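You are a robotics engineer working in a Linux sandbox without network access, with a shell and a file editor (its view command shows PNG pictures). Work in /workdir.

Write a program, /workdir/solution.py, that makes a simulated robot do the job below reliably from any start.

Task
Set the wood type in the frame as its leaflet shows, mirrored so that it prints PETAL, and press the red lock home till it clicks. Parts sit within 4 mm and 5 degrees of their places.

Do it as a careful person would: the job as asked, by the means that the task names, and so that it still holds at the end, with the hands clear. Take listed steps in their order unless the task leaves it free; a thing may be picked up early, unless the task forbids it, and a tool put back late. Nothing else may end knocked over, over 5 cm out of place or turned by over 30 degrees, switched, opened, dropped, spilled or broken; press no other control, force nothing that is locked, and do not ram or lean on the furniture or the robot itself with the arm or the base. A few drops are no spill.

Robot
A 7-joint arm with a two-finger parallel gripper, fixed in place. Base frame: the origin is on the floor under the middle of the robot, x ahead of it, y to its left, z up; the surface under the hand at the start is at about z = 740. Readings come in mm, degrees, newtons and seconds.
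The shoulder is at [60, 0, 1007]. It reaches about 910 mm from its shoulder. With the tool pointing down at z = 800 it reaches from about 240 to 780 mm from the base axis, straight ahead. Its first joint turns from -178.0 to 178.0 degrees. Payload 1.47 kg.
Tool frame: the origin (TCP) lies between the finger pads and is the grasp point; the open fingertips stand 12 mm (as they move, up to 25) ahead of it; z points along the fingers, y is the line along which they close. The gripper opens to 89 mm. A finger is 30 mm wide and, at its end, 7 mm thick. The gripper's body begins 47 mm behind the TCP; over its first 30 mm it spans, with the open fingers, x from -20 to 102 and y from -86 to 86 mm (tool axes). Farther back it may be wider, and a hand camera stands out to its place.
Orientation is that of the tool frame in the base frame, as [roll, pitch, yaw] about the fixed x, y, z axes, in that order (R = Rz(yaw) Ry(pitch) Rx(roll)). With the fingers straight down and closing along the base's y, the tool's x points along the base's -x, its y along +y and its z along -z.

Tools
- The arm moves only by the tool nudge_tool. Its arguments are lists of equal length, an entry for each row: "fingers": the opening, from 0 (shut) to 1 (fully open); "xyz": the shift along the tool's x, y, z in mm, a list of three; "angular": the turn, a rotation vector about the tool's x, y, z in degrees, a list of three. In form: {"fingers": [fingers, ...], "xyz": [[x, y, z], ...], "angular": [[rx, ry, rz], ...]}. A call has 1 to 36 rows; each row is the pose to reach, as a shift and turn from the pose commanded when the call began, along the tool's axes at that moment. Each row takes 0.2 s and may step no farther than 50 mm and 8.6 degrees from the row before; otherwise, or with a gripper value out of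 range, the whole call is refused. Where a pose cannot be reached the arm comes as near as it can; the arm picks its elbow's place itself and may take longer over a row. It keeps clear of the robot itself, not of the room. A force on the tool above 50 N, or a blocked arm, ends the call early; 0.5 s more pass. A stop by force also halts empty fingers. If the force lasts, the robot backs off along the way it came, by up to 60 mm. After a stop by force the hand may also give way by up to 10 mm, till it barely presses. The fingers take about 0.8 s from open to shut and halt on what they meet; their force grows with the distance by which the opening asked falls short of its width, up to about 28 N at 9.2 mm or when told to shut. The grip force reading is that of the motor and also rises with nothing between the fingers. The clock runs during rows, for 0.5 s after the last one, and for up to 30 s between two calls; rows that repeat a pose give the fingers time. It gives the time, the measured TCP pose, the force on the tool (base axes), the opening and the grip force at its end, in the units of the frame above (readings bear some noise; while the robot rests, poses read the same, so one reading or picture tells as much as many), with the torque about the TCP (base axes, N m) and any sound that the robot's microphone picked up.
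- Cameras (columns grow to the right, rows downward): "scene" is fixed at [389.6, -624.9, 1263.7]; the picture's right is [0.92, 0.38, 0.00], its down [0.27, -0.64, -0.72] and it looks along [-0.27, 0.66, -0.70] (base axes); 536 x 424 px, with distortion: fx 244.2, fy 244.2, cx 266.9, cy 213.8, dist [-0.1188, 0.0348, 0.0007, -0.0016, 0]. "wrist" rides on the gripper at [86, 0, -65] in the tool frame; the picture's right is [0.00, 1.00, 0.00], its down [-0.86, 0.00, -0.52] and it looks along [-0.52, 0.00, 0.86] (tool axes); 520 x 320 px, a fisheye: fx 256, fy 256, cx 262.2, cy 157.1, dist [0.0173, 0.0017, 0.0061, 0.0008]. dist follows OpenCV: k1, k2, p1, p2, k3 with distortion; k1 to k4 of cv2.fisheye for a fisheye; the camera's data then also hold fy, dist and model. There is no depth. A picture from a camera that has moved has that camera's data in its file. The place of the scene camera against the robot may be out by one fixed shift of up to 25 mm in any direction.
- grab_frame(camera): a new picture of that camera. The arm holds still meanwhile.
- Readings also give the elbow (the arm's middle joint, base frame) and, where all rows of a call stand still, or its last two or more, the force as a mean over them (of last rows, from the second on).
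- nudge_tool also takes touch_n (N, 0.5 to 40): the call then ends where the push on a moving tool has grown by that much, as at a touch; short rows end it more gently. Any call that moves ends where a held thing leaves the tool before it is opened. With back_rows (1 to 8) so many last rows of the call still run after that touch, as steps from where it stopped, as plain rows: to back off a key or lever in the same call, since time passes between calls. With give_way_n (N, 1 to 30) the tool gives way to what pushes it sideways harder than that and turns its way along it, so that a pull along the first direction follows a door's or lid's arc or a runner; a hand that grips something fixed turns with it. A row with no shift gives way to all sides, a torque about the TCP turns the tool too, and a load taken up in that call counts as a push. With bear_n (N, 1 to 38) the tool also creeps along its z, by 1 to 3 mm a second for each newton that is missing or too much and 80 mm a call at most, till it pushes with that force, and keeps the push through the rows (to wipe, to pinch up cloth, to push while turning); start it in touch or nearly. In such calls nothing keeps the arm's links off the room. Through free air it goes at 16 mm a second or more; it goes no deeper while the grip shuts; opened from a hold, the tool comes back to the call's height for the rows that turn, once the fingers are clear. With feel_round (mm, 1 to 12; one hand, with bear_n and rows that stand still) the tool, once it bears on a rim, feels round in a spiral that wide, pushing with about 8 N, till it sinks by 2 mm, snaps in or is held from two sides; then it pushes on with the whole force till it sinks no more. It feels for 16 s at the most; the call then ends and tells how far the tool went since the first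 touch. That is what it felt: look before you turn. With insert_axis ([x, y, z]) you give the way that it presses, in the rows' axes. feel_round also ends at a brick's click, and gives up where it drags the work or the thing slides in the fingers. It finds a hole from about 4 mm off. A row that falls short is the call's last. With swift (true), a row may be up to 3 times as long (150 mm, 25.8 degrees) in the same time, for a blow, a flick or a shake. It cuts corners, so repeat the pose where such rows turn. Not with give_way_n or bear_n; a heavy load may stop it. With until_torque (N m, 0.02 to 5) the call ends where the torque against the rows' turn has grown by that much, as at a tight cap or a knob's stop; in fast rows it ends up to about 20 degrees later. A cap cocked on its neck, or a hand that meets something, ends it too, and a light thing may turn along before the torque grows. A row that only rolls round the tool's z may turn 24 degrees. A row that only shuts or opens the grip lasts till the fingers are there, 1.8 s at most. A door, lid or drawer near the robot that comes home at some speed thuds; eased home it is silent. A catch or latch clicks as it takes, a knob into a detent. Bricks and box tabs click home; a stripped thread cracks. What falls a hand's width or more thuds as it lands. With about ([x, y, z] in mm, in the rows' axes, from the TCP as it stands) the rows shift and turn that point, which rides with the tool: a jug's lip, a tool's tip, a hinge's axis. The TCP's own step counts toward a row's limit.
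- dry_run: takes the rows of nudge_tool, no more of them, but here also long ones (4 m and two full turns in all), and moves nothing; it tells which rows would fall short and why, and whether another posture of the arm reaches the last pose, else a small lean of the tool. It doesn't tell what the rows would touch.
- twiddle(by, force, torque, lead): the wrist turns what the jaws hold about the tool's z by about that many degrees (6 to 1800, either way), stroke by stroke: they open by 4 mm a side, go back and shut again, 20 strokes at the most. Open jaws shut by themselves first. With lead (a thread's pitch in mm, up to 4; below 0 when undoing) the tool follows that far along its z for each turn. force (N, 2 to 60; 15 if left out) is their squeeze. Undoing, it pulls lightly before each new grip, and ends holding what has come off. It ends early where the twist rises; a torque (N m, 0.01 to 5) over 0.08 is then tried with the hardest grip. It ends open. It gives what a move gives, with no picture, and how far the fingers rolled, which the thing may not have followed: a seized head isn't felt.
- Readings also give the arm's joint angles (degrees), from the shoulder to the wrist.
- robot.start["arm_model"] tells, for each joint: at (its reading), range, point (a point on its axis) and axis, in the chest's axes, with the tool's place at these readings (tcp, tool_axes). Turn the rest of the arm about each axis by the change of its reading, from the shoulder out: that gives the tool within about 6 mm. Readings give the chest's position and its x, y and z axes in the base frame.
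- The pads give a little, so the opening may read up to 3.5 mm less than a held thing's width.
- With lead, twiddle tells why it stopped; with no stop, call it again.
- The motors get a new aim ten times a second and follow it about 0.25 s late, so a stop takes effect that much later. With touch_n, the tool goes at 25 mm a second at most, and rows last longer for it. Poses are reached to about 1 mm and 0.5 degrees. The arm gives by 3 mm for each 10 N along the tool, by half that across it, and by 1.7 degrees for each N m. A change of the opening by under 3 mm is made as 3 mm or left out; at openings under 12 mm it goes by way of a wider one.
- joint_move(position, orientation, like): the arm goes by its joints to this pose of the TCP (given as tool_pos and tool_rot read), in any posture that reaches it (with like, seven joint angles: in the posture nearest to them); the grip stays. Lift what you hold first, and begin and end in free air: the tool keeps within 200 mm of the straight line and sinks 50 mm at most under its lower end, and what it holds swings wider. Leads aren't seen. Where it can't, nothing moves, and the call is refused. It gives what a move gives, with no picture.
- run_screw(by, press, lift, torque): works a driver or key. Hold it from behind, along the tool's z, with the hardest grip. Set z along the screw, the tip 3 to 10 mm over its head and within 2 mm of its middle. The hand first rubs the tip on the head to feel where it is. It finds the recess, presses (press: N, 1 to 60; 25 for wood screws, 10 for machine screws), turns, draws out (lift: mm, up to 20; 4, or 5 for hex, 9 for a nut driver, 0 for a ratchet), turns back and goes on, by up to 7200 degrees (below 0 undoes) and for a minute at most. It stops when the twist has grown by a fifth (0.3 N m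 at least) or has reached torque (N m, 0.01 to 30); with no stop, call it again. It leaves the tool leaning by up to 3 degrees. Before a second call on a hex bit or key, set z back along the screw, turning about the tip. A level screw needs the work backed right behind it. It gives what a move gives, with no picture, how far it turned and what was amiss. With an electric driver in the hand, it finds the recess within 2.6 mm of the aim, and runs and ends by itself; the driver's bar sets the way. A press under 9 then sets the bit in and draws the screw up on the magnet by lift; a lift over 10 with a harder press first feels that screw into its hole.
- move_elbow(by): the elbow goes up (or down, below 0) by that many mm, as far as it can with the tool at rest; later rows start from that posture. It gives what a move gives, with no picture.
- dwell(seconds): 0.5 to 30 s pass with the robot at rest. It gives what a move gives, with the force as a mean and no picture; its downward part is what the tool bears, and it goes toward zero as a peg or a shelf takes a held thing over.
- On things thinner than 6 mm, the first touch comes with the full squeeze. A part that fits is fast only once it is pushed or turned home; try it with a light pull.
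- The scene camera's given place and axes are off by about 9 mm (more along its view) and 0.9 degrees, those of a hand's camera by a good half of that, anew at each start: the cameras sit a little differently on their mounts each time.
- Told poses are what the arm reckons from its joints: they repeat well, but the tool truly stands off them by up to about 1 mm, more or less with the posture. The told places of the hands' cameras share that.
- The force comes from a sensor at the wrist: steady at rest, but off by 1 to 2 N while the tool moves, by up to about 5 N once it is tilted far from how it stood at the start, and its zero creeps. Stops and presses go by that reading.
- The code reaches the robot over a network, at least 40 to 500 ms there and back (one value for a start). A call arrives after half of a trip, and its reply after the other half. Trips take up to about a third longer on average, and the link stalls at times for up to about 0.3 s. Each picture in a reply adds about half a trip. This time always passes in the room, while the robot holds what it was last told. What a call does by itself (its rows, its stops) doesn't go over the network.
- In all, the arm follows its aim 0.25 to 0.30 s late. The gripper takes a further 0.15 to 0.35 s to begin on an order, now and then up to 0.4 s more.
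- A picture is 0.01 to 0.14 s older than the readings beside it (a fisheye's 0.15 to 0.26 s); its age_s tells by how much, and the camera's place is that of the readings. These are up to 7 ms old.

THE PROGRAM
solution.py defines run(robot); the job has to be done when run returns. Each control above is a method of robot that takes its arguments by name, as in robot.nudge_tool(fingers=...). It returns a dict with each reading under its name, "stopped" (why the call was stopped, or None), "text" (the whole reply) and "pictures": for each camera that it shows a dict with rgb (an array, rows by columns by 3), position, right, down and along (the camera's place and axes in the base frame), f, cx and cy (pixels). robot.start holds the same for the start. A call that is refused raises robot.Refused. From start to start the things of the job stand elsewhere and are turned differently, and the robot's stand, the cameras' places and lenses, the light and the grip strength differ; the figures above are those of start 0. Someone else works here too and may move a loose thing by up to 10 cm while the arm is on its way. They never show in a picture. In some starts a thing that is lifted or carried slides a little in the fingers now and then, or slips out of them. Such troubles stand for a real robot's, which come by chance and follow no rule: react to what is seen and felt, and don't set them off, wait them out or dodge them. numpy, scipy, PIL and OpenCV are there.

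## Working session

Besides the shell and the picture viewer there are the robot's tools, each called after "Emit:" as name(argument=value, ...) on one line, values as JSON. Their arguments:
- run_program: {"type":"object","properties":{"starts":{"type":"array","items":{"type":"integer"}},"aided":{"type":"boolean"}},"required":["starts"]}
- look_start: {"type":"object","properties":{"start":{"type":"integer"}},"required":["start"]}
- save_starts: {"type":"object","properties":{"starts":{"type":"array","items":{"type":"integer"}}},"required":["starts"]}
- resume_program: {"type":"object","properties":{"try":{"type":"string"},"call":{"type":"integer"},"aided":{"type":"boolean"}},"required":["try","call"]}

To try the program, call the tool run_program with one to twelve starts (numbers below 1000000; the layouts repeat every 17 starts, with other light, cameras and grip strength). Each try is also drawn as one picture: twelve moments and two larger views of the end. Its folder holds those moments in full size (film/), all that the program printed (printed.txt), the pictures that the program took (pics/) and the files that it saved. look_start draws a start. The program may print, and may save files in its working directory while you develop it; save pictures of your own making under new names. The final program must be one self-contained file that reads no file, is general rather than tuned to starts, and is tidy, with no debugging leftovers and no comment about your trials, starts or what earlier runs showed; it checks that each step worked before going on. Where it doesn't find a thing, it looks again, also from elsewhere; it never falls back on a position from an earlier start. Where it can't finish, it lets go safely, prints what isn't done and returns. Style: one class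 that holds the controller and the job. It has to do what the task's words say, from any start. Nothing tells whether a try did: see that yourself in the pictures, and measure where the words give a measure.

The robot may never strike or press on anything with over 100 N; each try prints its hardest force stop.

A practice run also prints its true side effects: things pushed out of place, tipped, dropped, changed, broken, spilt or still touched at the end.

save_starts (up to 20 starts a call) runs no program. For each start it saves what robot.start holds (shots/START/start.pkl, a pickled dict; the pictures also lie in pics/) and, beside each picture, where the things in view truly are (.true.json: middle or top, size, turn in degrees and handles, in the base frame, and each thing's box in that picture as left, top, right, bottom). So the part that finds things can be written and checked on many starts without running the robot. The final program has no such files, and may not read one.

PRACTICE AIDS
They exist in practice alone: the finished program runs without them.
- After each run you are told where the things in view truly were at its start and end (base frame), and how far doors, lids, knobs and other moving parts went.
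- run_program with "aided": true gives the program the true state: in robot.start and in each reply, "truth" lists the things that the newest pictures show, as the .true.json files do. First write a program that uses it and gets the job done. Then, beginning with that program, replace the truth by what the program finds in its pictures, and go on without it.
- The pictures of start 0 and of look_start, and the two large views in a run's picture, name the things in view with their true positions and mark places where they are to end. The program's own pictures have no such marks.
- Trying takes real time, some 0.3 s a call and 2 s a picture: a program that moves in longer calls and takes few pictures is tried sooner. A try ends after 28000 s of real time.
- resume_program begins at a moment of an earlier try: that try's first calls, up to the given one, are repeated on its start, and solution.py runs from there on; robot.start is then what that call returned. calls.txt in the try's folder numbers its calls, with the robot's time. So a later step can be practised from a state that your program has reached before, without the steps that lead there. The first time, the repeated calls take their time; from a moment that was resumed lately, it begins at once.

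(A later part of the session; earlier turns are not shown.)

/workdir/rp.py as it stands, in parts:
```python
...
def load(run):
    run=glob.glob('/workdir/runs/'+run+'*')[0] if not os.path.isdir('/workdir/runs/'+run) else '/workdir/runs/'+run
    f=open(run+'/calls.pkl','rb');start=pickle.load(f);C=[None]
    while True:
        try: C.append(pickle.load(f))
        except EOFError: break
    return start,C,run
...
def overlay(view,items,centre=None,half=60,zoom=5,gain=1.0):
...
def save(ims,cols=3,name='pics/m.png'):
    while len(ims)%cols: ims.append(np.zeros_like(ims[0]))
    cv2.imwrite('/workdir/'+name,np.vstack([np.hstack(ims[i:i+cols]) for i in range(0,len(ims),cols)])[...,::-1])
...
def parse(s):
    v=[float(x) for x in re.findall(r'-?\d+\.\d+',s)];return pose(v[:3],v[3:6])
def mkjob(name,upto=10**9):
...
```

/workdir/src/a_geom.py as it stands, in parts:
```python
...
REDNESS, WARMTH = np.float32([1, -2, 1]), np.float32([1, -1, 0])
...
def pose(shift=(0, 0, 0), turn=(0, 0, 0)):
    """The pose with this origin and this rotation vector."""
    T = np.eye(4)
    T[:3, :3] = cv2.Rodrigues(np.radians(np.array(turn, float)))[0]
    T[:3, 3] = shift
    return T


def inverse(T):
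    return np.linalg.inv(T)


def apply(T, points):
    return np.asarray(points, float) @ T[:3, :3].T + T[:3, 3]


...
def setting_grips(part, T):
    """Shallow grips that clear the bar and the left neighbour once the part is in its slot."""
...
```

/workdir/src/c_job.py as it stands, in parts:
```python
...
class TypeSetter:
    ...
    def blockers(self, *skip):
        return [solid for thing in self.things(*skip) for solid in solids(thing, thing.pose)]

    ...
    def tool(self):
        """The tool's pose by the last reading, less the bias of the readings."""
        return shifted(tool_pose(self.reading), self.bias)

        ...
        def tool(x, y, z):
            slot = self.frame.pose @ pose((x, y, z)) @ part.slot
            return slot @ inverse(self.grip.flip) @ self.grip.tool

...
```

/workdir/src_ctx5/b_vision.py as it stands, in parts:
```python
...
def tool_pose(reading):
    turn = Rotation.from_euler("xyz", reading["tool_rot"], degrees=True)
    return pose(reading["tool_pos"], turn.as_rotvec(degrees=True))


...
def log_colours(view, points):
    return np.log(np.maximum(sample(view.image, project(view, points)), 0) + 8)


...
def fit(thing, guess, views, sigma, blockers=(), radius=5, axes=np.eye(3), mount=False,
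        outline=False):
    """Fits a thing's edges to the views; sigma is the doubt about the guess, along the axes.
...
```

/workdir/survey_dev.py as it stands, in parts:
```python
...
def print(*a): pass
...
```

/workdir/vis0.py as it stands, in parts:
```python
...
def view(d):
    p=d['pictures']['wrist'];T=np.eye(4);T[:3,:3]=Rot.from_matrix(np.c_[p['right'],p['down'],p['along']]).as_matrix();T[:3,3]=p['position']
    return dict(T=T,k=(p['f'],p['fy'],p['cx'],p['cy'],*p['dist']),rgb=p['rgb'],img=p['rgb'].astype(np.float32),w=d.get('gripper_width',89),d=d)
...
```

View /workdir/runs/017_start50/film.png

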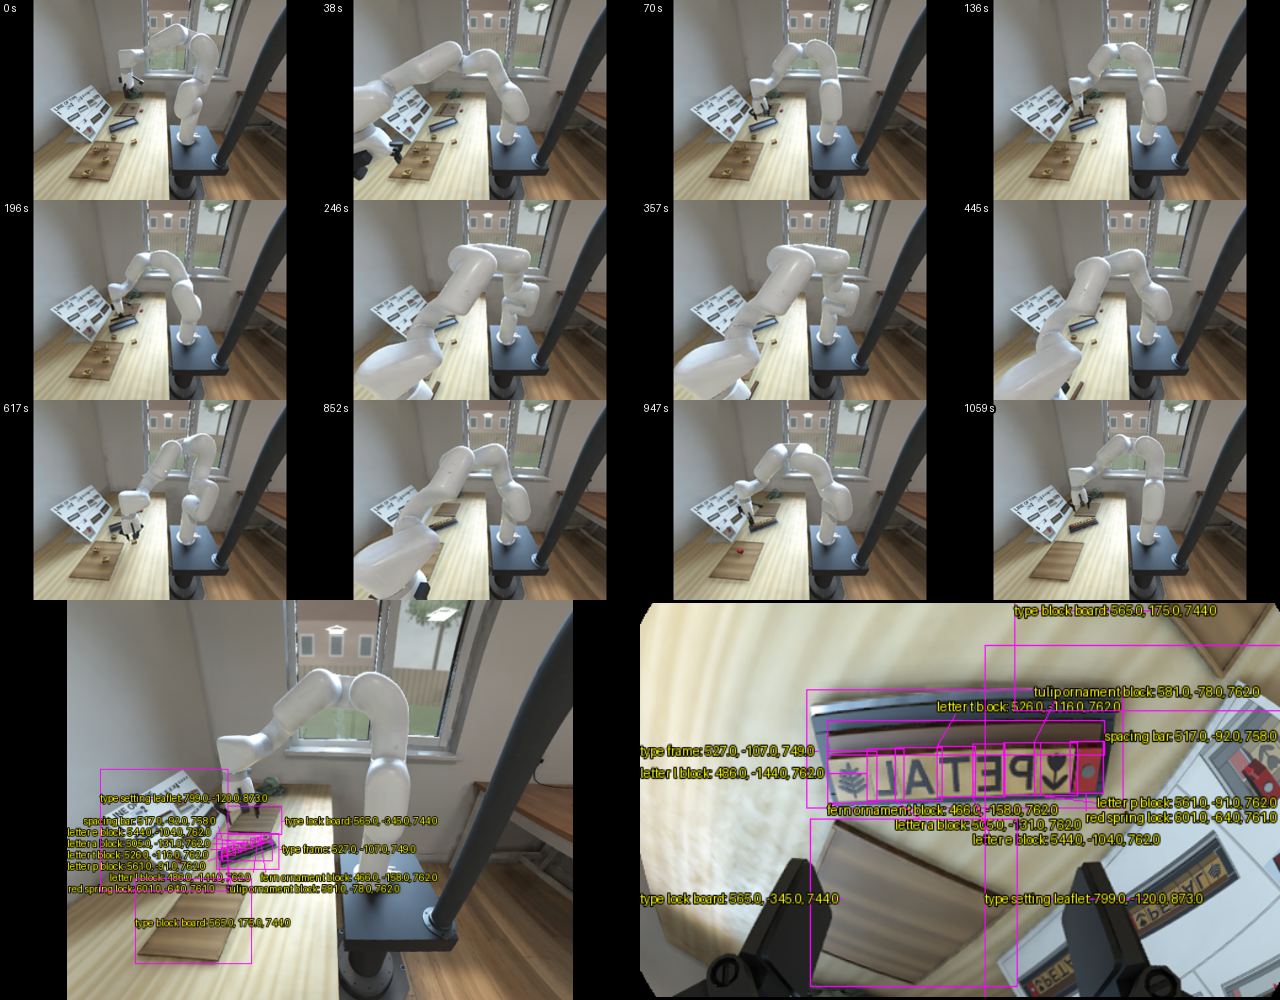

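```bash
cd /workdir && echo == 39; awk '$1>=344 && $1<=365' runs/017_start39/log.txt | cut -c1-170; echo == 47; awk '$1>=44 && $1<=110' runs/017_start47/log.txt | grep -v -E 'seen (fern|L|A|T|E|P|tulip|lock)' | cut -c1-170
```

```text
== 39
344   749   held 0.85 71 [0.0 -0.0 -0.0 | -0.1 -0.5 -0.0]
344   749   track 0.8 90 [-0.7 -0.1 0.4 | 0.0 -0.1 0.0]
345   752   felt [-2.7  0.2 10.9] [-1.2, 1.6, 0.0]
347   757   stop stopped in row 13: the force on the tool chan 1.4 0.1 [-0.2, 0.4, 0.5] 34.0
347   757   down 1.6 [-2.3  0.1  1.6] [-0.2, 0.4, 0.5]
353   767   track 0.8 509 [-0.6 -0.1 -0.2 | 0.1 -0.0 -0.1]
353   767   offset tulip [0.5 0.6 0.3 | 0.2 -0.5 0.2]
353   767   offset lock [-2.1 0.5 1.8 | -0.1 -1.0 0.1]
356   774   stop stopped in row 10: the force on the tool chan 2.0 0.3 [-0.5, 0.2, 1.4] 0.0
356   774   touch -1.079485240903864 [-0.5, 0.2, 1.4]
357   778   press 14 797.5 [-2.5, 0.5, 13.1] None
358   781   press 22 796.4 [-0.3, -0.6, 21.5] None
359   784   press 30 796.4 [-1.2, 0.7, 28.6] None
360   788   press 38 796.4 [-2.3, -0.4, 38.8] None
362   793   stop short 6.9 1.2 [0.7, 1.2, 2.5] 0.0
362   793   press 2 796.9 [0.7, 1.2, 2.5] snap
== 47
 44    84   stop stopped in row 7: the force on the tool chang 7.0 0.2 [-0.2, 0.2, 0.3] 0.0
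 45    85 floor 749.901725992903 [-1.9, 0.3, 3.6]
 46    87 calib 0.83 [601.5 16.6 739.9 | 0.2 -0.2 -84.7] [-1.0 6.8 3.2 | 0.4 0.1 -0.1]
 46    87 leaflet 0.82 [708.0 68.0 741.9 | -0.0 -0.0 -96.0]
 46    87 seen bar 11 0.5 336 [607.9 -242.0 759.2 | 70.3 70.8 67.8] up 1+1 tilt 2.0
 50   111 seen bar 2 0.58 212 [609.2 -254.5 753.6 | -0.7 -0.9 90.3] up 2+1 tilt 1.0
 50   111 PLAN bar set w 14.0 open 28.0 lean 0 q [ -23.1   37.4    0.    96.3    0.    46.3 -113.4] 
 53   119   refine [4.4 0.1 -0.0 | 0.0 -0.1 -0.1]
 55   124   grip bar 14.0 14.0 25.4 [0.3, 0.0, 0.3]
 58   130   held 0.64 68 [-0.0 0.3 0.2 | -0.0 -1.0 0.2]
 58   130   track 0.78 136 [0.4 -0.3 0.4 | -0.0 0.1 0.1]
 60   133   held 0.58 62 [-0.0 -0.2 0.1 | 0.0 -0.3 0.1]
 60   133   track 0.82 152 [0.5 0.1 0.3 | 0.0 0.1 0.0]
 61   136   stop stopped in row 7: the force on the tool chang 9.3 0.4 [-0.4, 0.1, 0.1] 14.0
 61   136   down 9.6 [-0.1 -4.6  9.6] [-0.4, 0.1, 0.1]
 63   138   held 0.6 63 [-0.0 0.2 -0.0 | -0.0 0.5 -0.1]
 63   138   track 0.76 134 [0.1 0.0 0.5 | -0.0 0.1 0.0]
 65   141   held 0.67 72 [-0.0 -0.2 0.2 | 0.0 -0.3 0.1]
 65   141   track 0.81 150 [0.6 -0.1 0.3 | 0.0 0.1 -0.0]
 66   144   stop stopped in row 7: the force on the tool chang 9.1 0.3 [0.2, 0.0, 1.1] 14.0
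 66   144   down 9.3 [ 0.8 -4.6  9.3] [0.2, 0.0, 1.1]
 68   145   held 0.64 67 [-0.0 0.1 0.1 | -0.0 0.2 -0.1]
 68   145   track 0.79 137 [0.3 0.1 0.5 | -0.0 0.1 0.0]
 70   149   held 0.65 69 [-0.0 -0.2 0.2 | 0.0 -0.0 0.1]
 70   149   track 0.81 149 [0.5 -0.0 0.4 | 0.0 0.1 -0.0]
 71   152   stop stopped in row 7: the force on the tool chang 9.0 0.3 [0.4, 0.3, 0.9] 14.0
 71   152   down 9.3 [-0.4 -4.7  9.3] [0.4, 0.3, 0.9]
 75   160   track 0.85 546 [0.1 -0.0 -0.1 | 0.0 0.1 -0.0]
 78   168   stop stopped in row 8: the force on the tool chang 1.5 0.3 [-0.4, -0.1, 0.9] 14.0
 84   179 seen bar 2 0.86 285 [458.4 -1.6 748.4 | -1.3 -0.5 46.2] up 2+1 tilt 1.4
 84   179 PLAN bar set w 14.0 open 28.0 lean 0 q [  1.8  10.3   0.  141.1  -0.   28.6 -44.4] 
 87   188   refine [0.8 -0.1 0.2 | -0.0 -0.0 -0.0]
 89   193   grip bar 14.0 14.0 23.7 [0.2, 0.2, 0.3]
 92   198   held 0.64 71 [1.3 0.2 0.3 | -0.0 -2.2 0.1]
 92   198   track 0.94 134 [0.2 -0.1 0.4 | -0.0 0.1 0.1]
 94   202   held 0.68 73 [-0.5 0.0 -0.1 | 0.0 1.4 0.2]
 94   202   track 0.83 156 [0.6 -0.1 0.5 | -0.0 0.1 -0.1]
 95   206   stop stopped in row 13: the force on the tool chan 3.4 0.5 [0.2, 0.8, 0.7] 14.0
 95   206   down 3.3 [-1.5 -5.3  3.3] [0.2, 0.8, 0.7]
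 97   207   held 0.69 71 [-0.2 0.1 -0.1 | -0.0 1.2 -0.0]
 97   207   track 0.79 132 [0.5 0.3 0.4 | -0.0 0.1 0.1]
 99   211   held 0.72 77 [-0.2 -0.1 0.0 | 0.0 -0.4 0.1]
 99   211   track 0.86 144 [0.6 -0.3 0.4 | 0.0 0.1 -0.0]
100   214   stop stopped in row 11: the force on the tool chan 4.5 0.1 [0.0, 0.6, -0.2] 14.0
100   214   down 4.7 [-0.2 -4.5  4.7] [0.0, 0.6, -0.2]
102   216   held 0.66 67 [-0.1 0.2 -0.1 | -0.0 1.0 -0.2]
102   216   track 0.83 129 [0.4 0.3 0.3 | -0.0 0.1 0.0]
104   219   held 0.7 74 [-0.0 -0.2 0.0 | 0.0 -0.2 0.2]
104   219   track 0.8 146 [0.6 -0.1 0.6 | 0.0 0.1 -0.0]
105   224   down 0.4 [-0.6 -5.1  0.4] [0.5, 2.1, 0.8]
106   226   slid [-0.2 -0.1  0.4] [-1.0, 3.2, 1.0]
```

```bash
cd /workdir && echo == 51; awk '$1>=44 && $1<=104' runs/017_start51/log.txt | grep -v -E 'seen (fern|L|A|T|E|P|tulip|lock)' | cut -c1-170; echo == 50;  awk '$1>=44 && $1<=210' runs/017_start50/log.txt | grep -v -E 'seen (fern|L|A|T|E|P|tulip|lock)' | cut -c1-130
```

```text
== 51
 44    99   stop stopped in row 8: the force on the tool chang 6.8 0.4 [-0.1, 0.2, 1.0] 0.0
 45   101 floor 750.2753134215665 [-1.6, 0.1, 4.4]
 46   102 calib 0.78 [546.4 -35.4 740.3 | 0.1 -0.1 -87.4] [-4.3 4.3 -7.3 | -0.1 0.0 -0.1]
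 46   102 leaflet 0.82 [704.0 -20.0 742.3 | 0.0 0.0 -88.0]
 46   102 seen bar 11 0.57 361 [609.6 -293.9 758.6 | 70.2 70.9 67.8] up 1+1 tilt 2.0
 50   128 seen bar 2 0.56 195 [610.6 -272.0 753.5 | -1.1 -1.3 90.2] up 2+1 tilt 1.5
 50   128 PLAN bar set w 14.0 open 28.0 lean 0 q [ -24.6   38.9    0.    93.7    0.    47.4 -114.8] 
 53   136   refine [-0.4 -0.1 0.1 | -0.0 0.0 -0.0]
 55   142   grip bar 14.0 14.0 24.0 [0.1, 0.6, 0.0]
 58   148   held 0.7 69 [1.0 0.5 -0.0 | -0.1 1.2 0.2]
 58   148   track 0.71 195 [-0.2 -0.1 0.4 | -0.0 0.0 0.1]
 60   152   held 0.66 68 [-0.1 -0.1 0.2 | -0.0 -0.5 0.0]
 60   152   track 0.76 220 [0.3 -0.1 0.8 | 0.0 0.1 -0.1]
 61   156   stop stopped in row 14: the force on the tool chan 1.8 0.5 [0.2, 0.1, -0.4] 14.0
 61   156   down 1.9 [ 0.5 -4.4  1.9] [0.2, 0.1, -0.4]
 62   159   slid [ 0.  -0.   2.2] [-1.2, 0.2, -0.3]
 68   173   track 0.77 577 [0.1 0.1 -0.2 | -0.0 0.1 -0.1]
 68   173 REVIEW not in slot bar None
 72   181 seen bar 2 0.85 281 [564.9 -50.0 762.3 | -2.9 1.3 92.8] up 2+1 tilt 2.8
 79   200   elbow [33.6, 23.0, -41.6, 117.9, 20.9, 46.6, 120.2]
 83   206   track 0.72 1068 [-0.0 0.1 -0.1 | -0.1 0.0 0.1]
 83   206 REVIEW not in slot bar None
 83   206 PLAN bar set w 14.0 open 28.0 lean 0 q [ -7.9  22.7   0.  119.1   0.   38.2  79.3] 
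 86   213   refine [-1.9 -0.1 0.1 | 0.0 0.3 -0.0]
 88   219   grip bar 14.0 14.0 22.8 [-1.9, 0.3, 0.7]
 91   223   held 0.58 78 [-1.2 -0.3 0.1 | -0.0 1.5 0.2]
 91   223   track 0.69 217 [-0.3 0.2 -0.1 | -0.0 -0.0 -0.1]
 93   227   held 0.84 107 [-6.1 -0.0 0.7 | 0.2 2.1 0.2]
 93   227   track 0.79 241 [-0.3 -0.1 0.6 | -0.0 -0.2 0.1]
 94   233   down 0.5 [ 0.1 -4.9  0.5] [-0.1, 0.7, 2.0]
 95   236   slid [-0.  -0.1  0.4] [-0.4, 0.0, 0.6]
101   249   track 0.74 598 [0.1 0.1 -0.0 | -0.2 -0.2 -0.1]
101   249   offset bar [0.3 -0.6 -0.0 | 0.0 0.0 -0.1]
101   249   barshare 0.95
== 50
 44    79   stop stopped in row 8: the force on the tool chang 6.3 0.2 [-0.1, -0.5, 0.6] 0.0
 45    80 floor 750.5762232133608 [-1.8, 0.2, 4.3]
 46    81 calib 0.89 [527.9 -108.4 740.6 | -0.0 -0.2 35.0] [6.6 1.2 5.7 | -0.0 0.1 -0.2]
 46    81 leaflet 0.88 [704.0 -132.0 742.6 | 0.0 0.0 -84.0]
 46    81 seen bar 11 0.83 359 [610.5 -346.5 754.9 | -1.7 -1.3 89.7] up 2+1 tilt 1.9
 50   106 seen bar 2 0.81 273 [610.6 -346.2 754.2 | -1.0 -1.5 89.7] up 2+1 tilt 1.6
 50   106 PLAN bar set w 14.0 open 28.0 lean 0 q [ -30.6   45.4    0.    82.2   -0.    52.4 -120.4] 
 53   114   refine [-0.0 0.3 0.3 | 0.0 0.3 0.1]
 55   118   grip bar 14.0 14.1 23.6 [0.4, -0.4, 0.2]
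 57   123   stop stopped in row 9: the held thing left the too 48.4 10.5 [0.3, -0.5, -0.1] 4.8
 57   123 LOST bar [ 562.8 -126.9  823.3] ['stopped in row 9: the held thing left the tool; the commanded pose is now the measured
 61   130   track 0.97 824 [0.2 0.2 -0.0 | -0.1 -0.2 0.0]
 61   130 REVIEW not in slot bar None
 65   136 seen bar 2 0.73 240 [608.5 -180.5 751.9 | 82.9 26.3 23.2] up 1+1 tilt 4.9
 68   146   elbow [29.4, 26.1, -48.6, 117.2, 26.7, 48.0, 116.2]
 72   151 seen bar 4 0.83 609 [580.3 -198.4 753.4 | 82.1 26.0 23.4] up 1+1 tilt 5.6
 76   158 seen bar 2 0.91 307 [580.3 -198.2 753.8 | 82.4 26.2 23.2] up 1+1 tilt 5.4
 79   168   elbow [-59.8, 34.1, 44.9, 105.2, -29.6, 53.0, -115.5]
 83   173 seen bar 4 0.82 582 [580.5 -197.9 753.5 | 82.2 26.2 23.2] up 1+1 tilt 5.5
 83   173 PLAN bar put [435.  380.  747.6] w 16.0 open 30.0 lean 6 q [-19.1  30.4   0.  109.3  -8.5  39.1 135.4] [ 45.4  28.3   0.
 85   185   elbow [24.2, 37.0, -48.5, 107.6, 29.2, 48.3, 110.4]
 90   191   refine [0.6 0.1 -0.1 | -0.0 -0.1 -0.0]
 92   196   grip bar 16.0 16.1 25.1 [-0.1, -0.5, 0.2]
101   218   elbow [8.9, 28.1, 40.2, 111.0, -23.8, 49.5, 61.2]
105   222 seen bar 2 0.96 325 [435.1 380.1 747.8 | 74.3 60.2 60.9] up 1+1 tilt 0.4
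109   232 seen bar 4 0.94 638 [434.9 380.0 747.4 | 74.2 60.3 60.9] up 1+1 tilt 0.4
109   232 PLAN bar put [435.  380.  764.3] w 16.0 open 30.0 lean 0 q [ 45.4  28.1   0.  113.6  -0.   38.3 147. ] [  66.4   31.3   
113   246   refine [-0.8 0.3 -0.5 | -0.0 -0.1 -0.1]
115   250   grip bar 16.0 16.1 22.5 [-0.2, -0.8, -0.1]
127   284 seen bar 2 0.88 300 [444.2 380.2 749.4 | 73.1 59.5 60.8] up 1+1 tilt 1.6
131   294 seen bar 4 0.94 639 [445.3 379.1 747.4 | 74.1 60.0 60.9] up 1+1 tilt 0.6
131   294 PLAN bar put [435.  380.  764.3] w 16.0 open 30.0 lean 0 q [ 44.5  29.1   0.  111.9  -0.   39.  146.3] [  66.2   31.    
132   298   elbow [76.4, 29.8, -35.0, 110.0, 23.0, 47.3, 130.7]
137   304   refine [0.7 0.4 -0.1 | -0.0 -0.1 -0.1]
139   309   grip bar 16.0 16.1 24.4 [-0.4, -1.0, 0.0]
151   342 seen bar 2 0.88 302 [441.8 378.4 748.7 | 73.3 60.0 60.8] up 1+1 tilt 1.2
155   352 seen bar 4 0.93 634 [442.6 378.0 747.5 | 74.2 60.5 61.0] up 1+1 tilt 0.3
155   352 PLAN bar put [435.  380.  764.3] w 16.0 open 30.0 lean 0 q [ 44.6  28.7   0.  112.5  -0.   38.8 146.1] [  66.2   30.9   
158   357   refine [-0.2 0.4 -0.2 | -0.0 -0.1 -0.2]
160   362   grip bar 16.0 16.1 24.4 [-0.2, -1.1, 0.1]
172   395 seen bar 2 0.93 316 [435.8 380.9 748.0 | 73.0 61.3 61.6] up 1+1 tilt 0.8
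175   405   elbow [77.8, 26.3, -35.4, 111.6, 20.4, 48.1, 121.2]
179   409 seen bar 4 0.9 612 [436.2 380.2 747.3 | 73.6 61.5 62.1] up 1+1 tilt 0.3
179   409 PLAN bar put [435.  380.  764.3] w 16.0 open 30.0 lean 0 q [ 45.3  28.3   0.  113.3  -0.   38.4 -34.6] [ 34.8  22.    0.
183   419   refine [-0.4 -0.2 -0.2 | -0.0 -0.2 -0.0]
185   424   grip bar 16.0 16.1 23.3 [-0.3, -0.9, 0.4]
187   427   stop stopped in row 5: the held thing left the too 38.0 95.2 [-0.4, -1.1, 0.5] 6.4
187   427 LOST bar [403.  386.2 832.2] ['stopped in row 5: the held thing left the tool; the commanded pose is now the measured on
191   435 seen bar 2 1.0 420 [426.0 378.6 748.8 | -0.0 -0.4 73.3] up 2+1 tilt 0.4
191   435 PLAN bar set w 14.0 open 28.0 lean 0 q [ 46.9  29.4   0.  110.8  -0.   39.8 -26.4] 
194   442   refine [-0.5 0.3 -0.1 | 0.0 -0.1 0.1]
196   446   grip bar 14.0 14.1 26.1 [-0.6, -1.1, 0.5]
199   453   held 0.84 86 [0.5 0.1 -0.0 | 0.0 -0.9 -0.2]
199   453   track 0.8 217 [-0.0 0.2 0.4 | -0.0 -0.1 -0.1]
201   456   held 0.86 93 [0.3 -0.0 -0.2 | 0.0 -0.7 0.0]
201   456   track 0.78 194 [-0.2 -0.3 0.6 | 0.0 -0.1 -0.1]
202   460   stop stopped in row 14: the force on the tool chan 1.4 0.3 [-0.2, -0.6, 0.5] 14.1
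202   460   down 1.6 [ 0.4 -5.3  1.6] [-0.2, -0.6, 0.5]
203   462   slid [-0.1 -0.1  1.8] [-0.4, -0.8, 0.3]
209   472   track 0.91 654 [-0.2 -0.1 -0.1 | 0.0 -0.2 0.1]
209   472   offset bar [0.0 -0.8 0.0 | 0.0 0.0 0.1]
209   472   barshare 0.98
```

```bash
cd /workdir
for d in runs/016* runs/017*; do echo "$(basename $d) fl $(grep ' floor ' $d/log.txt | awk '{printf "%.1f",$4}') $(grep 'offset lock' $d/log.txt | awk '{print $5,$6,$7}' | tr '\n' ' ') $(grep ' press ' $d/log.txt | awk '{printf "%s:%s/%s%s ",$4,$5,$8,($9=="snap"?"*":"")}' | tr -d ']')"; done
python3 - <<'E'
from rp import *
s,C,run=load('017_start39')
for n in range(356,365):
    r=C[n][2];print(n,C[n][0],{k:v for k,v in C[n][1].items() if k not in('xyz','angular','fingers')},r['time_s'],r['tool_pos'],r['tool_rot'],r['contact_force'],r['ft_torque'],r.get('heard'),(r['stopped'] or '')[:60])
print(C[362][2]['text'][-600:])
E
```

```text
016_start44 fl 749.6 [0.8 -1.0 1.4 [0.3 -0.5 0.5  14:796.8/13.3 22:795.6/22.4* 2:796.0/2.6 
016_start45 fl 750.3 [0.3 -0.2 1.7 [0.4 -0.3 0.5  14:798.0/15.7 22:797.9/21.6 30:797.8/28.8 38:796.8/38.4* 2:797.3/1.7 
016_start46 fl 750.0 [-0.1 0.1 1.4 [0.3 0.1 0.0  14:797.4/14.8 22:796.5/23.4* 2:796.6/3.7 
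016_start60 fl 750.7 [0.2 -0.5 1.6 [0.3 -0.5 0.2  14:797.9/14.3 22:797.8/22.1 30:796.9/29.2* 2:797.0/2.4 
017_start36 fl 750.7 [-0.1 -0.6 1.5 [0.3 -0.2 0.4  14:797.7/15.6 22:796.7/21.3* 2:796.9/3.1 
017_start39 fl 749.9 [-2.1 0.5 1.8 [-0.0 -0.4 0.6  14:797.5/13.1 22:796.4/21.5 30:796.4/28.6 38:796.4/38.8 2:796.9/2.5* 
017_start47 fl 749.9 [0.0 -0.3 1.8 [0.2 -0.4 1.0  14:797.3/13.9 22:796.3/22.3* 2:796.6/3.0 
017_start48 fl 750.0 [0.8 -0.2 1.3 [0.1 -0.3 0.6  14:797.7/13.8 22:797.6/21.5 30:797.4/29.8 38:796.4/38.1* 2:796.7/2.3 
017_start49 fl 749.9 [0.4 -0.5 2.0 [0.4 -0.4 0.8  14:797.3/13.9 22:796.1/22.3* 2:796.5/2.4 
017_start50 fl 750.6 [0.2 -0.1 1.4 [-0.3 -0.5 0.7  14:798.3/13.9 22:798.2/21.8 30:797.2/29.9* 2:797.4/2.4 
017_start51 fl 750.3 [0.6 -0.7 1.5 [0.3 -0.3 0.6  14:797.5/14.8 22:797.4/22.0 30:796.1/29.4* 2:796.7/2.0 
017_start52 fl 749.8 [0.7 -0.7 1.4 [0.2 -0.6 0.5  14:797.2/12.7 22:796.3/21.5* 2:796.4/3.6 
017_start59 fl 750.1 [0.0 -0.0 1.4 [0.1 -0.2 0.3  14:797.6/13.4 22:796.5/22.9* 2:796.6/3.9 
356 nudge_tool {'touch_n': 4.0} 774.0 [512.9, 36.2, 797.9] [-179.8, 0.3, 37.6] [-0.5, 0.2, 1.4] [-0.02, -0.13, 0.0] None stopped in row 10: the force on the tool changed by as much 
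357 nudge_tool {'bear_n': 14, 'give_way_n': 3} 777.5 [514.1, 36.3, 797.5] [179.9, 0.0, 37.6] [-2.5, 0.5, 13.1] [-0.05, 0.02, 0.01] None 
358 nudge_tool {'bear_n': 22, 'give_way_n': 3} 780.9 [516.0, 35.5, 796.4] [179.4, 0.0, 37.6] [-0.3, -0.6, 21.5] [-0.05, -0.04, -0.15] None 
359 nudge_tool {'bear_n': 30, 'give_way_n': 3} 784.3 [516.0, 35.5, 796.4] [179.5, -0.1, 37.5] [-1.2, 0.7, 28.6] [-0.04, 0.01, 0.03] None 
360 nudge_tool {'bear_n': 38, 'give_way_n': 3} 787.7 [515.9, 35.6, 796.4] [179.2, 0.0, 37.5] [-2.3, -0.4, 38.8] [-0.02, 0.03, 0.02] None 
361 nudge_tool {} 789.1 [515.9, 35.6, 796.3] [179.2, 0.0, 37.5] [-4.4, -0.5, 43.2] [-0.04, 0.08, 0.0] None 
362 nudge_tool {'bear_n': 2, 'give_way_n': 3} 792.6 [508.1, 35.4, 796.9] [-179.8, 1.2, 37.6] [0.7, 1.2, 2.5] [0.01, -0.12, 0.0] snap 
363 nudge_tool {} 794.6 [507.9, 35.2, 831.3] [-179.8, 1.3, 37.6] [-0.5, 0.0, 0.1] [-0.01, -0.09, -0.01] None 
364 nudge_tool {} 797.5 [557.8, -34.2, 829.2] [-179.9, 0.0, 41.1] [-0.4, 0.2, -0.1] [-0.04, -0.06, -0.01] None 
time_s: 792.6
tool_pos: [508.1, 35.4, 796.9]
tool_rot: [-179.8, 1.2, 37.6]
contact_force: [0.7, 1.2, 2.5]
mean force: [1.67, 1.29, 6.06]
ft_torque: [0.01, -0.12, 0.0]
gripper_width: 0.0
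grip_force: 21.8
joint angles: [-8.6, 13.5, 13.2, 131.7, -5.9, 36.4, -28.5]
elbow: [177.9, -5.9, 1279.9]
joints allow a turn about the tool's z of: [210.0, -180.0]
chest position: [0.0, 0.1, 1006.9]
chest axes: [[1.0, 0.0, 0.0], [0.0, 1.0, 0.0], [0.0, 0.0, 1.0]]
heard: snap
```

```bash
cd /workdir && cat > t5.py <<'E'
from rp import *
ims=[]
for name,truth in(('017_start47',(610,-245)),('017_start51',(610,-295))):
    job=mkjob(name,50);bar=job.P['bar']
    V=job.V(48,50)
    T0=pose((*truth,754),(0,0,90))
    for v in V: ims.append(overlay(v,[(bar,bar.pose,(0,255,0))],zoom=1)); 
    out=[]
    for dx in range(-30,31,5):
        r=fit(bar,T0@pose((dx,0,0)),V,(5,5,5,12,12,12),job.blockers(bar),6)
        out.append('%d:%.1f/%.0f'%(dx,(inverse(T0)@r.pose)[0,3],r.evidence))
    print(name,*out)
save([cv2.resize(i,None,fx=1.3,fy=1.3) for i in ims],2)
E
python3 t5.py
```

```text
017_start47 -30:-28.7/81 -25:-23.8/89 -20:-18.5/95 -15:-13.3/106 -10:-9.5/120 -5:-6.3/136 0:0.4/167 5:0.4/164 10:10.4/132 15:15.0/137 20:19.6/128 25:28.6/119 30:32.1/110
017_start51 -30:-29.1/98 -25:-24.7/112 -20:-19.6/119 -15:-15.5/127 -10:-10.8/143 -5:-5.8/132 0:-0.2/157 5:2.5/131 10:9.3/130 15:14.4/128 20:19.2/129 25:23.8/112 30:30.2/101
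```

View /workdir/pics/m.png

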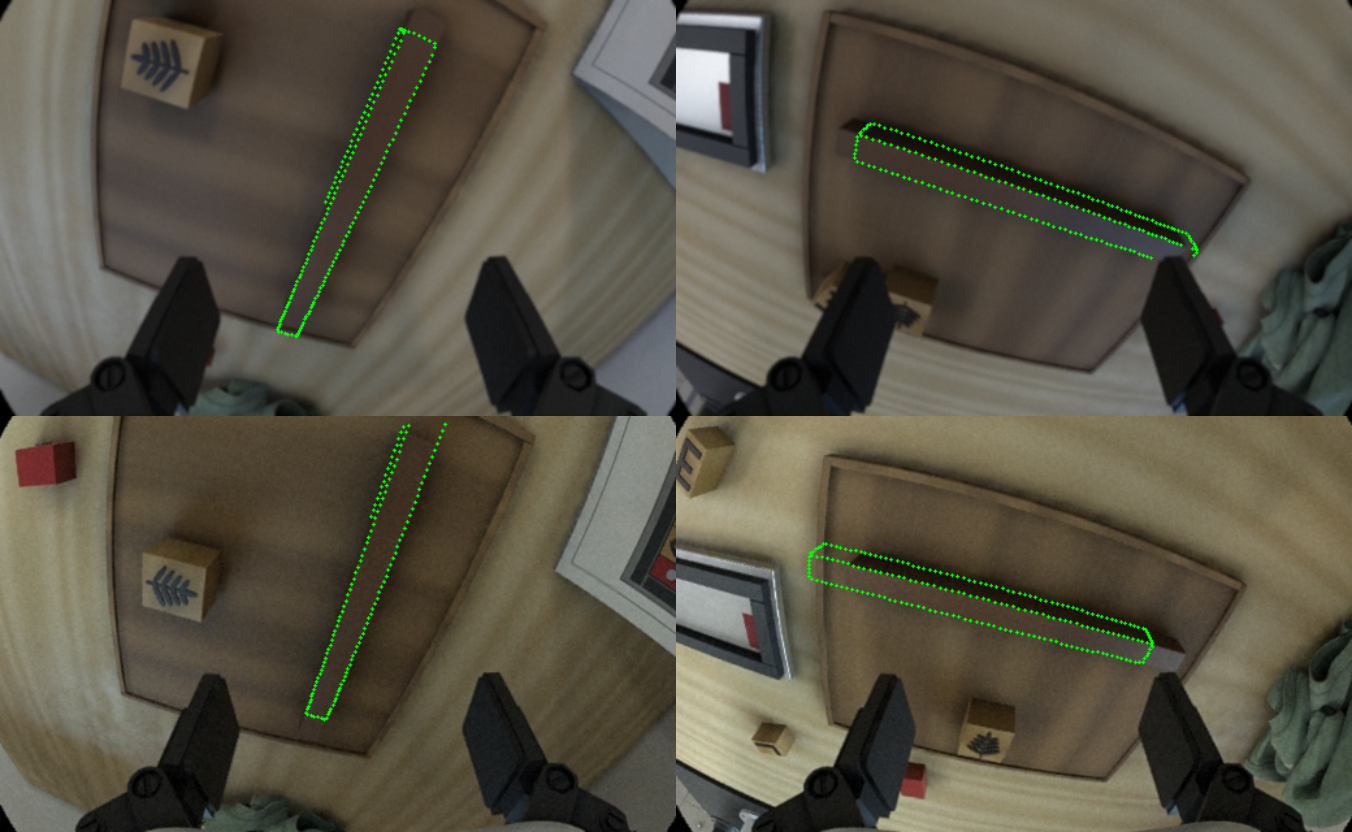

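```bash
cd /workdir && ls runs/017_start47 | head -20; grep -h "seen bar" runs/01[0-7]*/log.txt | awk '$1<52{printf "%s:%s%s ",$5,$6,($16=="2+1"?"":"(side)")}'; cat > t6.py <<'E'
from rp import *
def grip_at(job,C,upto):
    pass
for name,calls in(('017_start47',(58,60,92,94,104)),('017_start51',(58,60,91,93)),('017_start50',(199,201)),('017_start36',(58,60))):
    for n in calls:
        job=mkjob(name,n-1);bar=job.P['bar'];v=job.V(n)[0]
        best=None
        for g in setting_grips(bar,np.eye(4)): G=g;break
        guess=v.tool@inverse(G.tool);out=[]
        job.held=bar
        for dx in range(-28,29,4):
            r=fit(bar,guess@pose((dx,0,0)),[v],(2,.5,1,.5,3,.7),job.blockers(),6,v.tool[:3,:3])
            out.append((r.evidence,(inverse(v.tool)@r.pose)[0,3],r.share))
        print(name[-2:],n,'nominal %.1f'%inverse(G.tool)[0,3],' '.join('%.1f/%.0f'%(x,e) for e,x,s in out),'best %.1f %.2f'%max(out)[1:])
E
python3 t6.py
```

```text
calls.pkl
calls.txt
film
film.png
fits.pkl
log.txt
map.png
pics
printed.txt
solution.py
11:0.77 2:0.75 bar:11(side) bar:11(side) 11:0.65 11:0.72 2:0.83 11:0.62 2:0.83 11:0.78 11:0.8 2:0.74 11:0.79 2:0.85 11:0.68 2:0.59 11:0.61 2:0.76 11:0.79 2:0.85 11:0.72 11:0.8 2:0.82 11:0.74 2:0.77 11:0.5(side) 2:0.58 11:0.82 2:0.9 11:0.73 2:0.7 11:0.83 2:0.81 11:0.57(side) 2:0.56 11:0.78 2:0.79 11:0.51 2:0.88 47 58 nominal -20.0 -43.8/18 -39.2/24 -36.2/28 -32.7/28 -28.8/26 -24.6/31 -22.2/27 -18.9/33 -14.5/39 -12.7/44 -9.0/41 -5.1/38 -1.1/41 2.8/42 6.7/35 best -12.7 0.59
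47 60 nominal -20.0 -43.1/27 -37.4/31 -34.3/32 -29.4/37 -27.0/38 -24.6/41 -24.0/44 -20.1/50 -13.8/62 -13.8/61 -8.1/54 -4.1/53 -0.1/50 3.9/54 7.9/55 best -13.8 0.74
47 92 nominal -20.0 -43.9/26 -40.1/30 -35.4/35 -33.3/33 -28.0/35 -23.5/43 -21.0/45 -17.5/52 -15.1/56 -11.4/43 -8.3/47 -4.3/49 -0.3/52 3.7/47 7.7/48 best -15.1 0.71
47 94 nominal -20.0 -42.1/35 -39.4/37 -34.2/37 -31.0/39 -29.0/43 -24.5/46 -23.5/52 -19.1/62 -14.8/58 -12.2/47 -8.1/50 -4.1/56 -0.1/50 3.9/49 7.9/57 best -19.1 0.76
47 104 nominal -20.0 -41.9/27 -38.6/34 -34.2/35 -31.2/38 -28.7/41 -25.7/43 -24.0/41 -18.6/55 -15.8/53 -12.0/42 -8.0/46 -4.0/42 -0.0/47 4.0/46 8.0/44 best -18.6 0.73
51 58 nominal -20.0 -47.4/59 -44.3/77 -39.1/62 -35.8/54 -31.3/53 -28.0/51 -23.7/50 -19.8/52 -16.9/52 -12.0/52 -5.9/61 -5.2/59 -0.1/56 3.9/52 7.9/48 best -44.3 0.84
51 60 nominal -20.0 -45.0/57 -44.1/68 -38.3/43 -34.1/37 -29.0/35 -25.6/45 -21.4/37 -18.2/56 -15.8/52 -12.5/44 -6.2/52 -3.8/51 -0.1/46 3.9/51 7.7/36 best -44.1 0.77
51 91 nominal -20.0 -45.5/34 -41.3/29 -36.5/40 -33.0/40 -29.1/37 -25.1/38 -22.0/48 -16.7/46 -14.0/56 -12.0/64 -7.3/65 -5.1/57 -0.3/56 3.7/53 7.6/55 best -7.3 0.71
51 93 nominal -20.0 -44.2/50 -40.4/51 -35.4/58 -32.2/57 -28.3/67 -24.4/64 -19.7/68 -16.6/75 -13.6/91 -11.6/83 -5.5/83 -3.3/81 -0.6/77 2.7/69 7.2/69 best -13.6 0.84
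50 199 nominal -20.0 -45.7/58 -41.6/57 -39.2/60 -35.5/64 -30.8/63 -27.3/66 -22.9/69 -19.0/77 -15.5/75 -12.2/65 -7.5/73 -4.0/70 0.0/68 4.0/70 8.0/67 best -19.0 0.89
50 201 nominal -20.0 -46.9/58 -41.1/62 -38.1/63 -34.8/66 -31.0/69 -26.6/70 -22.7/70 -18.8/86 -15.4/77 -11.9/71 -7.4/75 -3.9/73 0.1/71 4.1/75 8.0/75 best -18.8 0.92
36 58 nominal -20.0 -45.5/50 -41.5/51 -37.7/58 -34.6/62 -30.9/71 -25.1/73 -23.4/77 -19.9/93 -15.8/78 -13.3/73 -5.2/82 -3.6/81 0.8/80 3.9/78 7.9/77 best -19.9 0.84
36 60 nominal -20.0 -46.9/51 -42.0/50 -38.3/55 -34.8/54 -30.0/59 -25.0/59 -23.4/70 -20.2/88 -16.3/68 -12.3/65 -5.5/68 -3.4/68 -0.0/65 4.0/61 8.0/59 best -20.2 0.85
```

```bash
cd /workdir && cat > t7.py <<'E'
from rp import *
ims=[]
for name,calls in(('017_start47',(58,60,92,94)),('017_start51',(58,91))):
    for n in calls:
        job=mkjob(name,n-1);v=job.V(n)[0]
        ims.append(np.clip(v.image[:,110:420]*1.4,0,255).astype(np.uint8))
save([cv2.resize(i,None,fx=1.3,fy=1.3) for i in ims],3)
E
python3 t7.py
```

```text
(no output)
```

View /workdir/pics/m.png

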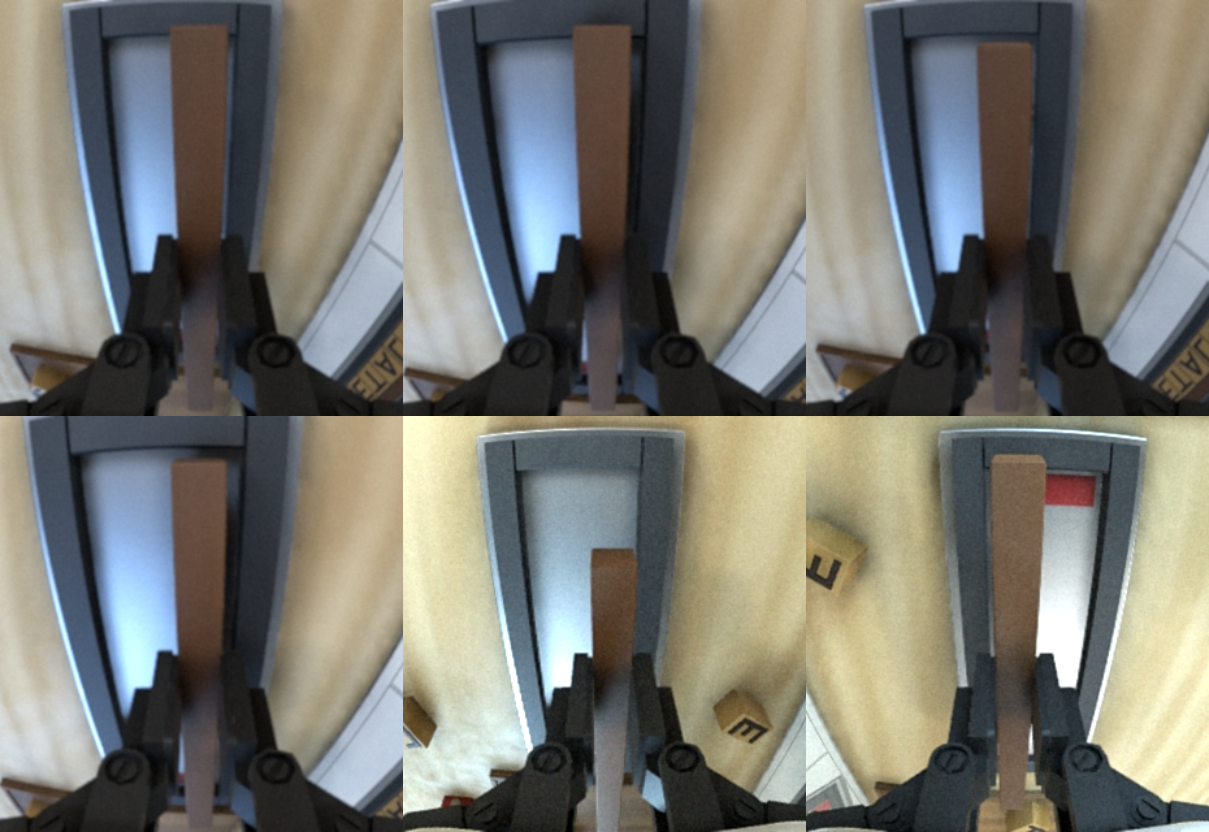

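```bash
cd /workdir && cat > t8.py <<'E'
from rp import *
def bar_shift(bar,T,view):
    eye=apply(inverse(T),view.camera[:3,3]);side=np.sign(eye[0])
    shifts=np.arange(-36,36,0.2)
    x,y=np.meshgrid(side*bar.half[0]+shifts,np.arange(-4,5))
    z=np.where(side*(eye[0]-x)>0,-1,1)*bar.half[2]
    warmth=(log_colours(view,apply(T,np.dstack([x,y,z])))@WARMTH).mean(0)
    steps=side*np.convolve(warmth,np.r_[-np.ones(12),0,np.ones(12)]/12,'valid')
    k=steps.argmax()
    second=steps[np.abs(np.arange(len(steps))-k)>25].max()
    return shifts[12+k],steps[k],second
for run in sorted(glob.glob('runs/01[4-7]*')):
    name=os.path.basename(run);L=[l.split() for l in open(run+'/log.txt')]
    cur=None;last=None
    for w in L:
        if len(w)<3: continue
        if w[2]=='PLAN': cur=w[3]
        if cur!='bar': continue
        if w[2]=='held': last=int(w[0])
        if w[2]=='track' and last==int(w[0]): trk=w[5]
        if w[2]=='down' and last:
            n=int(w[0]);job=mkjob(name,47);bar=job.P['bar'];v=job.V(last)[0]
            G=next(setting_grips(bar,np.eye(4)));guess=v.tool@inverse(G.tool);job.held=bar
            s,st,sec=bar_shift(bar,guess,v);guess=guess@pose((s,0,0))
            r=fit(bar,guess,[v],(.01,.5,1,.5,3,.7),[],6,v.tool[:3,:3])
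            s2=bar_shift(bar,r.pose,v)[0];T=r.pose@pose((s2,0,0))
            r2=fit(bar,T,[v],(.8,.5,1,.5,1,.7),[],3,v.tool[:3,:3])
            F=job.frame.pose
            rel=inverse(v.tool)@T
            # tool pose after the descent, corrected by the bias at the picture
            k=last-1;bias=v.tool[:3,3]-np.array(job.C[k][2]['tool_pos'])
            end=tool_pose(job.C[n][2]);end[:3,3]+=bias
            B=inverse(F)@end@rel
            print(name[4:],n,'step %.2f/%.2f'%(st,sec),'toolx %.1f edge %+.1f'%(rel[0,3],(inverse(v.tool)@r2.pose)[0,3]-rel[0,3]),'camside %+d'%np.sign((inverse(F)@v.camera)[0,3]),'x in frame %.1f'%B[0,3],'believed',re.findall(r'-?\d+\.\d*',' '.join(w[4:]))[0],'trk',trk,'height',w[3])
E
python3 t8.py
```

```text
start40 108 step 0.31/0.01 toolx -22.6 edge +0.5 camside +1 x in frame -1.1 believed 0.7 trk [0.3 height 5.1
start40 113 step 0.31/0.01 toolx -22.6 edge +0.5 camside +1 x in frame -1.2 believed 1. trk [0.3 height 0.5
start41 76 step 0.28/0.03 toolx -19.6 edge -0.2 camside -1 x in frame -0.1 believed -0.1 trk [-0.0 height 0.4
start42 82 step 0.24/0.01 toolx -20.2 edge +0.2 camside +1 x in frame -0.3 believed 0. trk [-0.2 height 2.1Traceback (most recent call last):
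    m, n = a.shape[-2:]
    ^^^^
ValueError: not enough values to unpack (expected 2, got 0)

During handling of the above exception, another exception occurred:

Traceback (most recent call last):
  File "/workdir/t8.py", line 33, in <module>
    B=inverse(F)@end@rel
      ~~~~~~~^^^
  File "<string>", line 63, in inverse
numpy.linalg.LinAlgError: 0-dimensional array given. Array must be at least two-dimensional
```

```bash
cd /workdir && sed -i 's/job=mkjob(name,47);/job=mkjob(name,last-1);/; s/glob.glob(.runs\/01\[4-7\]\*.)/glob.glob("runs\/01[467]*")/' t8.py && python3 t8.py 2>&1 | tail -32
```

```text
start40 108 step 0.31/0.01 toolx -22.6 edge +0.5 camside +1 x in frame -1.4 believed 0.7 trk [0.3 height 5.1
start40 113 step 0.31/0.01 toolx -22.6 edge +0.5 camside +1 x in frame -1.9 believed 1. trk [0.3 height 0.5
start41 76 step 0.28/0.03 toolx -19.6 edge -0.2 camside -1 x in frame -0.1 believed -0.1 trk [-0.0 height 0.4
start42 82 step 0.24/0.01 toolx -20.2 edge +0.2 camside +1 x in frame -0.0 believed 0. trk [-0.2 height 2.1
start43 119 step 0.34/0.01 toolx -21.0 edge +0.4 camside -1 x in frame 0.3 believed 0.1 trk [0.6 height 0.2
start44 61 step 0.31/0.01 toolx -19.4 edge +0.0 camside -1 x in frame -0.3 believed -0. trk [0.3 height 0.3
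start45 72 step 0.31/0.02 toolx -21.2 edge +0.2 camside -1 x in frame 2.4 believed -0.1 trk [0.1 height 0.7
start46 61 step 0.28/0.01 toolx -18.2 edge -0.3 camside -1 x in frame -0.8 believed -0.1 trk [0.3 height 0.4
start60 84 step 0.36/0.01 toolx -20.4 edge +0.3 camside -1 x in frame -0.7 believed -0.2 trk [0.4 height 0.3
start36 61 step 0.35/0.02 toolx -20.8 edge +0.5 camside +1 x in frame -0.2 believed 0.1 trk [0.0 height 0.4
start39 61 step 0.32/0.01 toolx -20.4 edge -0.1 camside +1 x in frame 1.4 believed 0. trk [-0.4 height 0.5
start47 61 step 0.26/0.01 toolx -13.8 edge -0.0 camside -1 x in frame -5.9 believed -0.1 trk [0.5 height 9.6
start47 66 step 0.25/0.01 toolx -13.8 edge +0.0 camside -1 x in frame -5.2 believed 0.8 trk [0.6 height 9.3
start47 71 step 0.26/0.01 toolx -13.8 edge +0.0 camside -1 x in frame -7.7 believed -0.4 trk [0.5 height 9.3
start47 95 step 0.22/0.01 toolx -19.0 edge -0.0 camside -1 x in frame -2.9 believed -1.5 trk [0.6 height 3.3
start47 100 step 0.25/0.01 toolx -19.2 edge +0.3 camside -1 x in frame -2.9 believed -0.2 trk [0.6 height 4.7
start47 105 step 0.25/0.01 toolx -19.0 edge +0.4 camside -1 x in frame -4.7 believed -0.6 trk [0.6 height 0.4
start48 61 step 0.31/0.02 toolx -20.6 edge +0.2 camside -1 x in frame 0.1 believed 0.1 trk [0.1 height 0.3
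start49 61 step 0.32/0.02 toolx -18.6 edge +0.5 camside -1 x in frame 0.4 believed -0. trk [0.3 height 0.5
start50 202 step 0.28/0.01 toolx -19.2 edge +0.4 camside +1 x in frame 0.0 believed 0.4 trk [-0.2 height 1.6
start51 61 step 0.28/0.06 toolx -45.4 edge +0.9 camside -1 x in frame 26.6 believed 0.5 trk [0.3 height 1.9
start51 94 step 0.28/0.01 toolx -13.2 edge +0.1 camside +1 x in frame 0.8 believed 0.1 trk [-0.3 height 0.5
start52 61 step 0.29/0.02 toolx -21.2 edge +0.7 camside -1 x in frame 0.3 believed -0. trk [0.1 height 0.4
start59 64 step 0.30/0.01 toolx -19.4 edge -0.3 camside +1 x in frame 0.2 believed -0.1 trk [0.1 height 0.4
```

```bash
cd /workdir && cat > t9.py <<'E'
from rp import *
import collections
for run in sorted(glob.glob('runs/01[0-7]*')):
    try: F=pickle.load(open(run+'/fits.pkl','rb'))
    except Exception: continue
    seen=[l for l in open(run+'/log.txt') if ' seen bar 2' in l and 'not' not in l]
    if not seen: continue
    T=parse(re.findall(r'\[.*?\]',seen[0])[0]);n0=int(seen[0].split()[0])
    by=collections.defaultdict(list)
    for n,name,P,share,found,ink in F:
        if name=='bar' and n<=n0:
            d=(inverse(T)@P)[:3,3];by[n].append((abs(d[1])<5 and abs(d[0])<60 and abs(d[2])<8,share,found))
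    print(run[9:],*['| n%d true %.2f false %.2f'%(n,max([s for t,s,f in v if t],default=0),max([s for t,s,f in v if not t and f>15],default=0)) for n,v in by.items()])
E
python3 t9.py
```

```text
start17 | n40 true 0.77 false 0.32 | n44 true 0.75 false 0.49
start22 | n40 true 0.50 false 0.47 | n63 true 0.63 false 0.00
start34 | n48 true 0.40 false 0.47 | n74 true 0.60 false 0.29
start35 | n48 true 0.65 false 0.33 | n52 true 0.81 false 0.00
start37 | n46 true 0.72 false 0.51 | n50 true 0.83 false 0.43
start38 | n46 true 0.62 false 0.31 | n50 true 0.83 false 0.36
start40 | n46 true 0.78 false 0.54 | n79 true 0.79 false 0.46
start41 | n46 true 0.80 false 0.61 | n50 true 0.74 false 0.19
start42 | n46 true 0.79 false 0.39 | n50 true 0.85 false 0.00
start43 | n104 true 0.75 false 0.51 | n108 true 0.78 false 0.30
start44 | n46 true 0.68 false 0.39 | n50 true 0.59 false 0.00
start45 | n46 true 0.61 false 0.52 | n50 true 0.76 false 0.50
start46 | n46 true 0.79 false 0.00 | n50 true 0.85 false 0.66
start60 | n46 true 0.72 false 0.43 | n73 true 0.69 false 0.27
start36 | n46 true 0.80 false 0.23 | n50 true 0.82 false 0.22
start39 | n46 true 0.74 false 0.00 | n50 true 0.77 false 0.35
start47 | n46 true 0.50 false 0.00 | n50 true 0.60 false 0.47
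start48 | n46 true 0.82 false 0.00 | n50 true 0.90 false 0.00
start49 | n46 true 0.73 false 0.42 | n50 true 0.70 false 0.41
start50 | n46 true 0.83 false 0.46 | n50 true 0.81 false 0.00
start51 | n46 true 0.57 false 0.51 | n50 true 0.56 false 0.12
start52 | n46 true 0.78 false 0.00 | n50 true 0.79 false 0.39
start59 | n46 true 0.51 false 0.35 | n50 true 0.88 false 0.54
```

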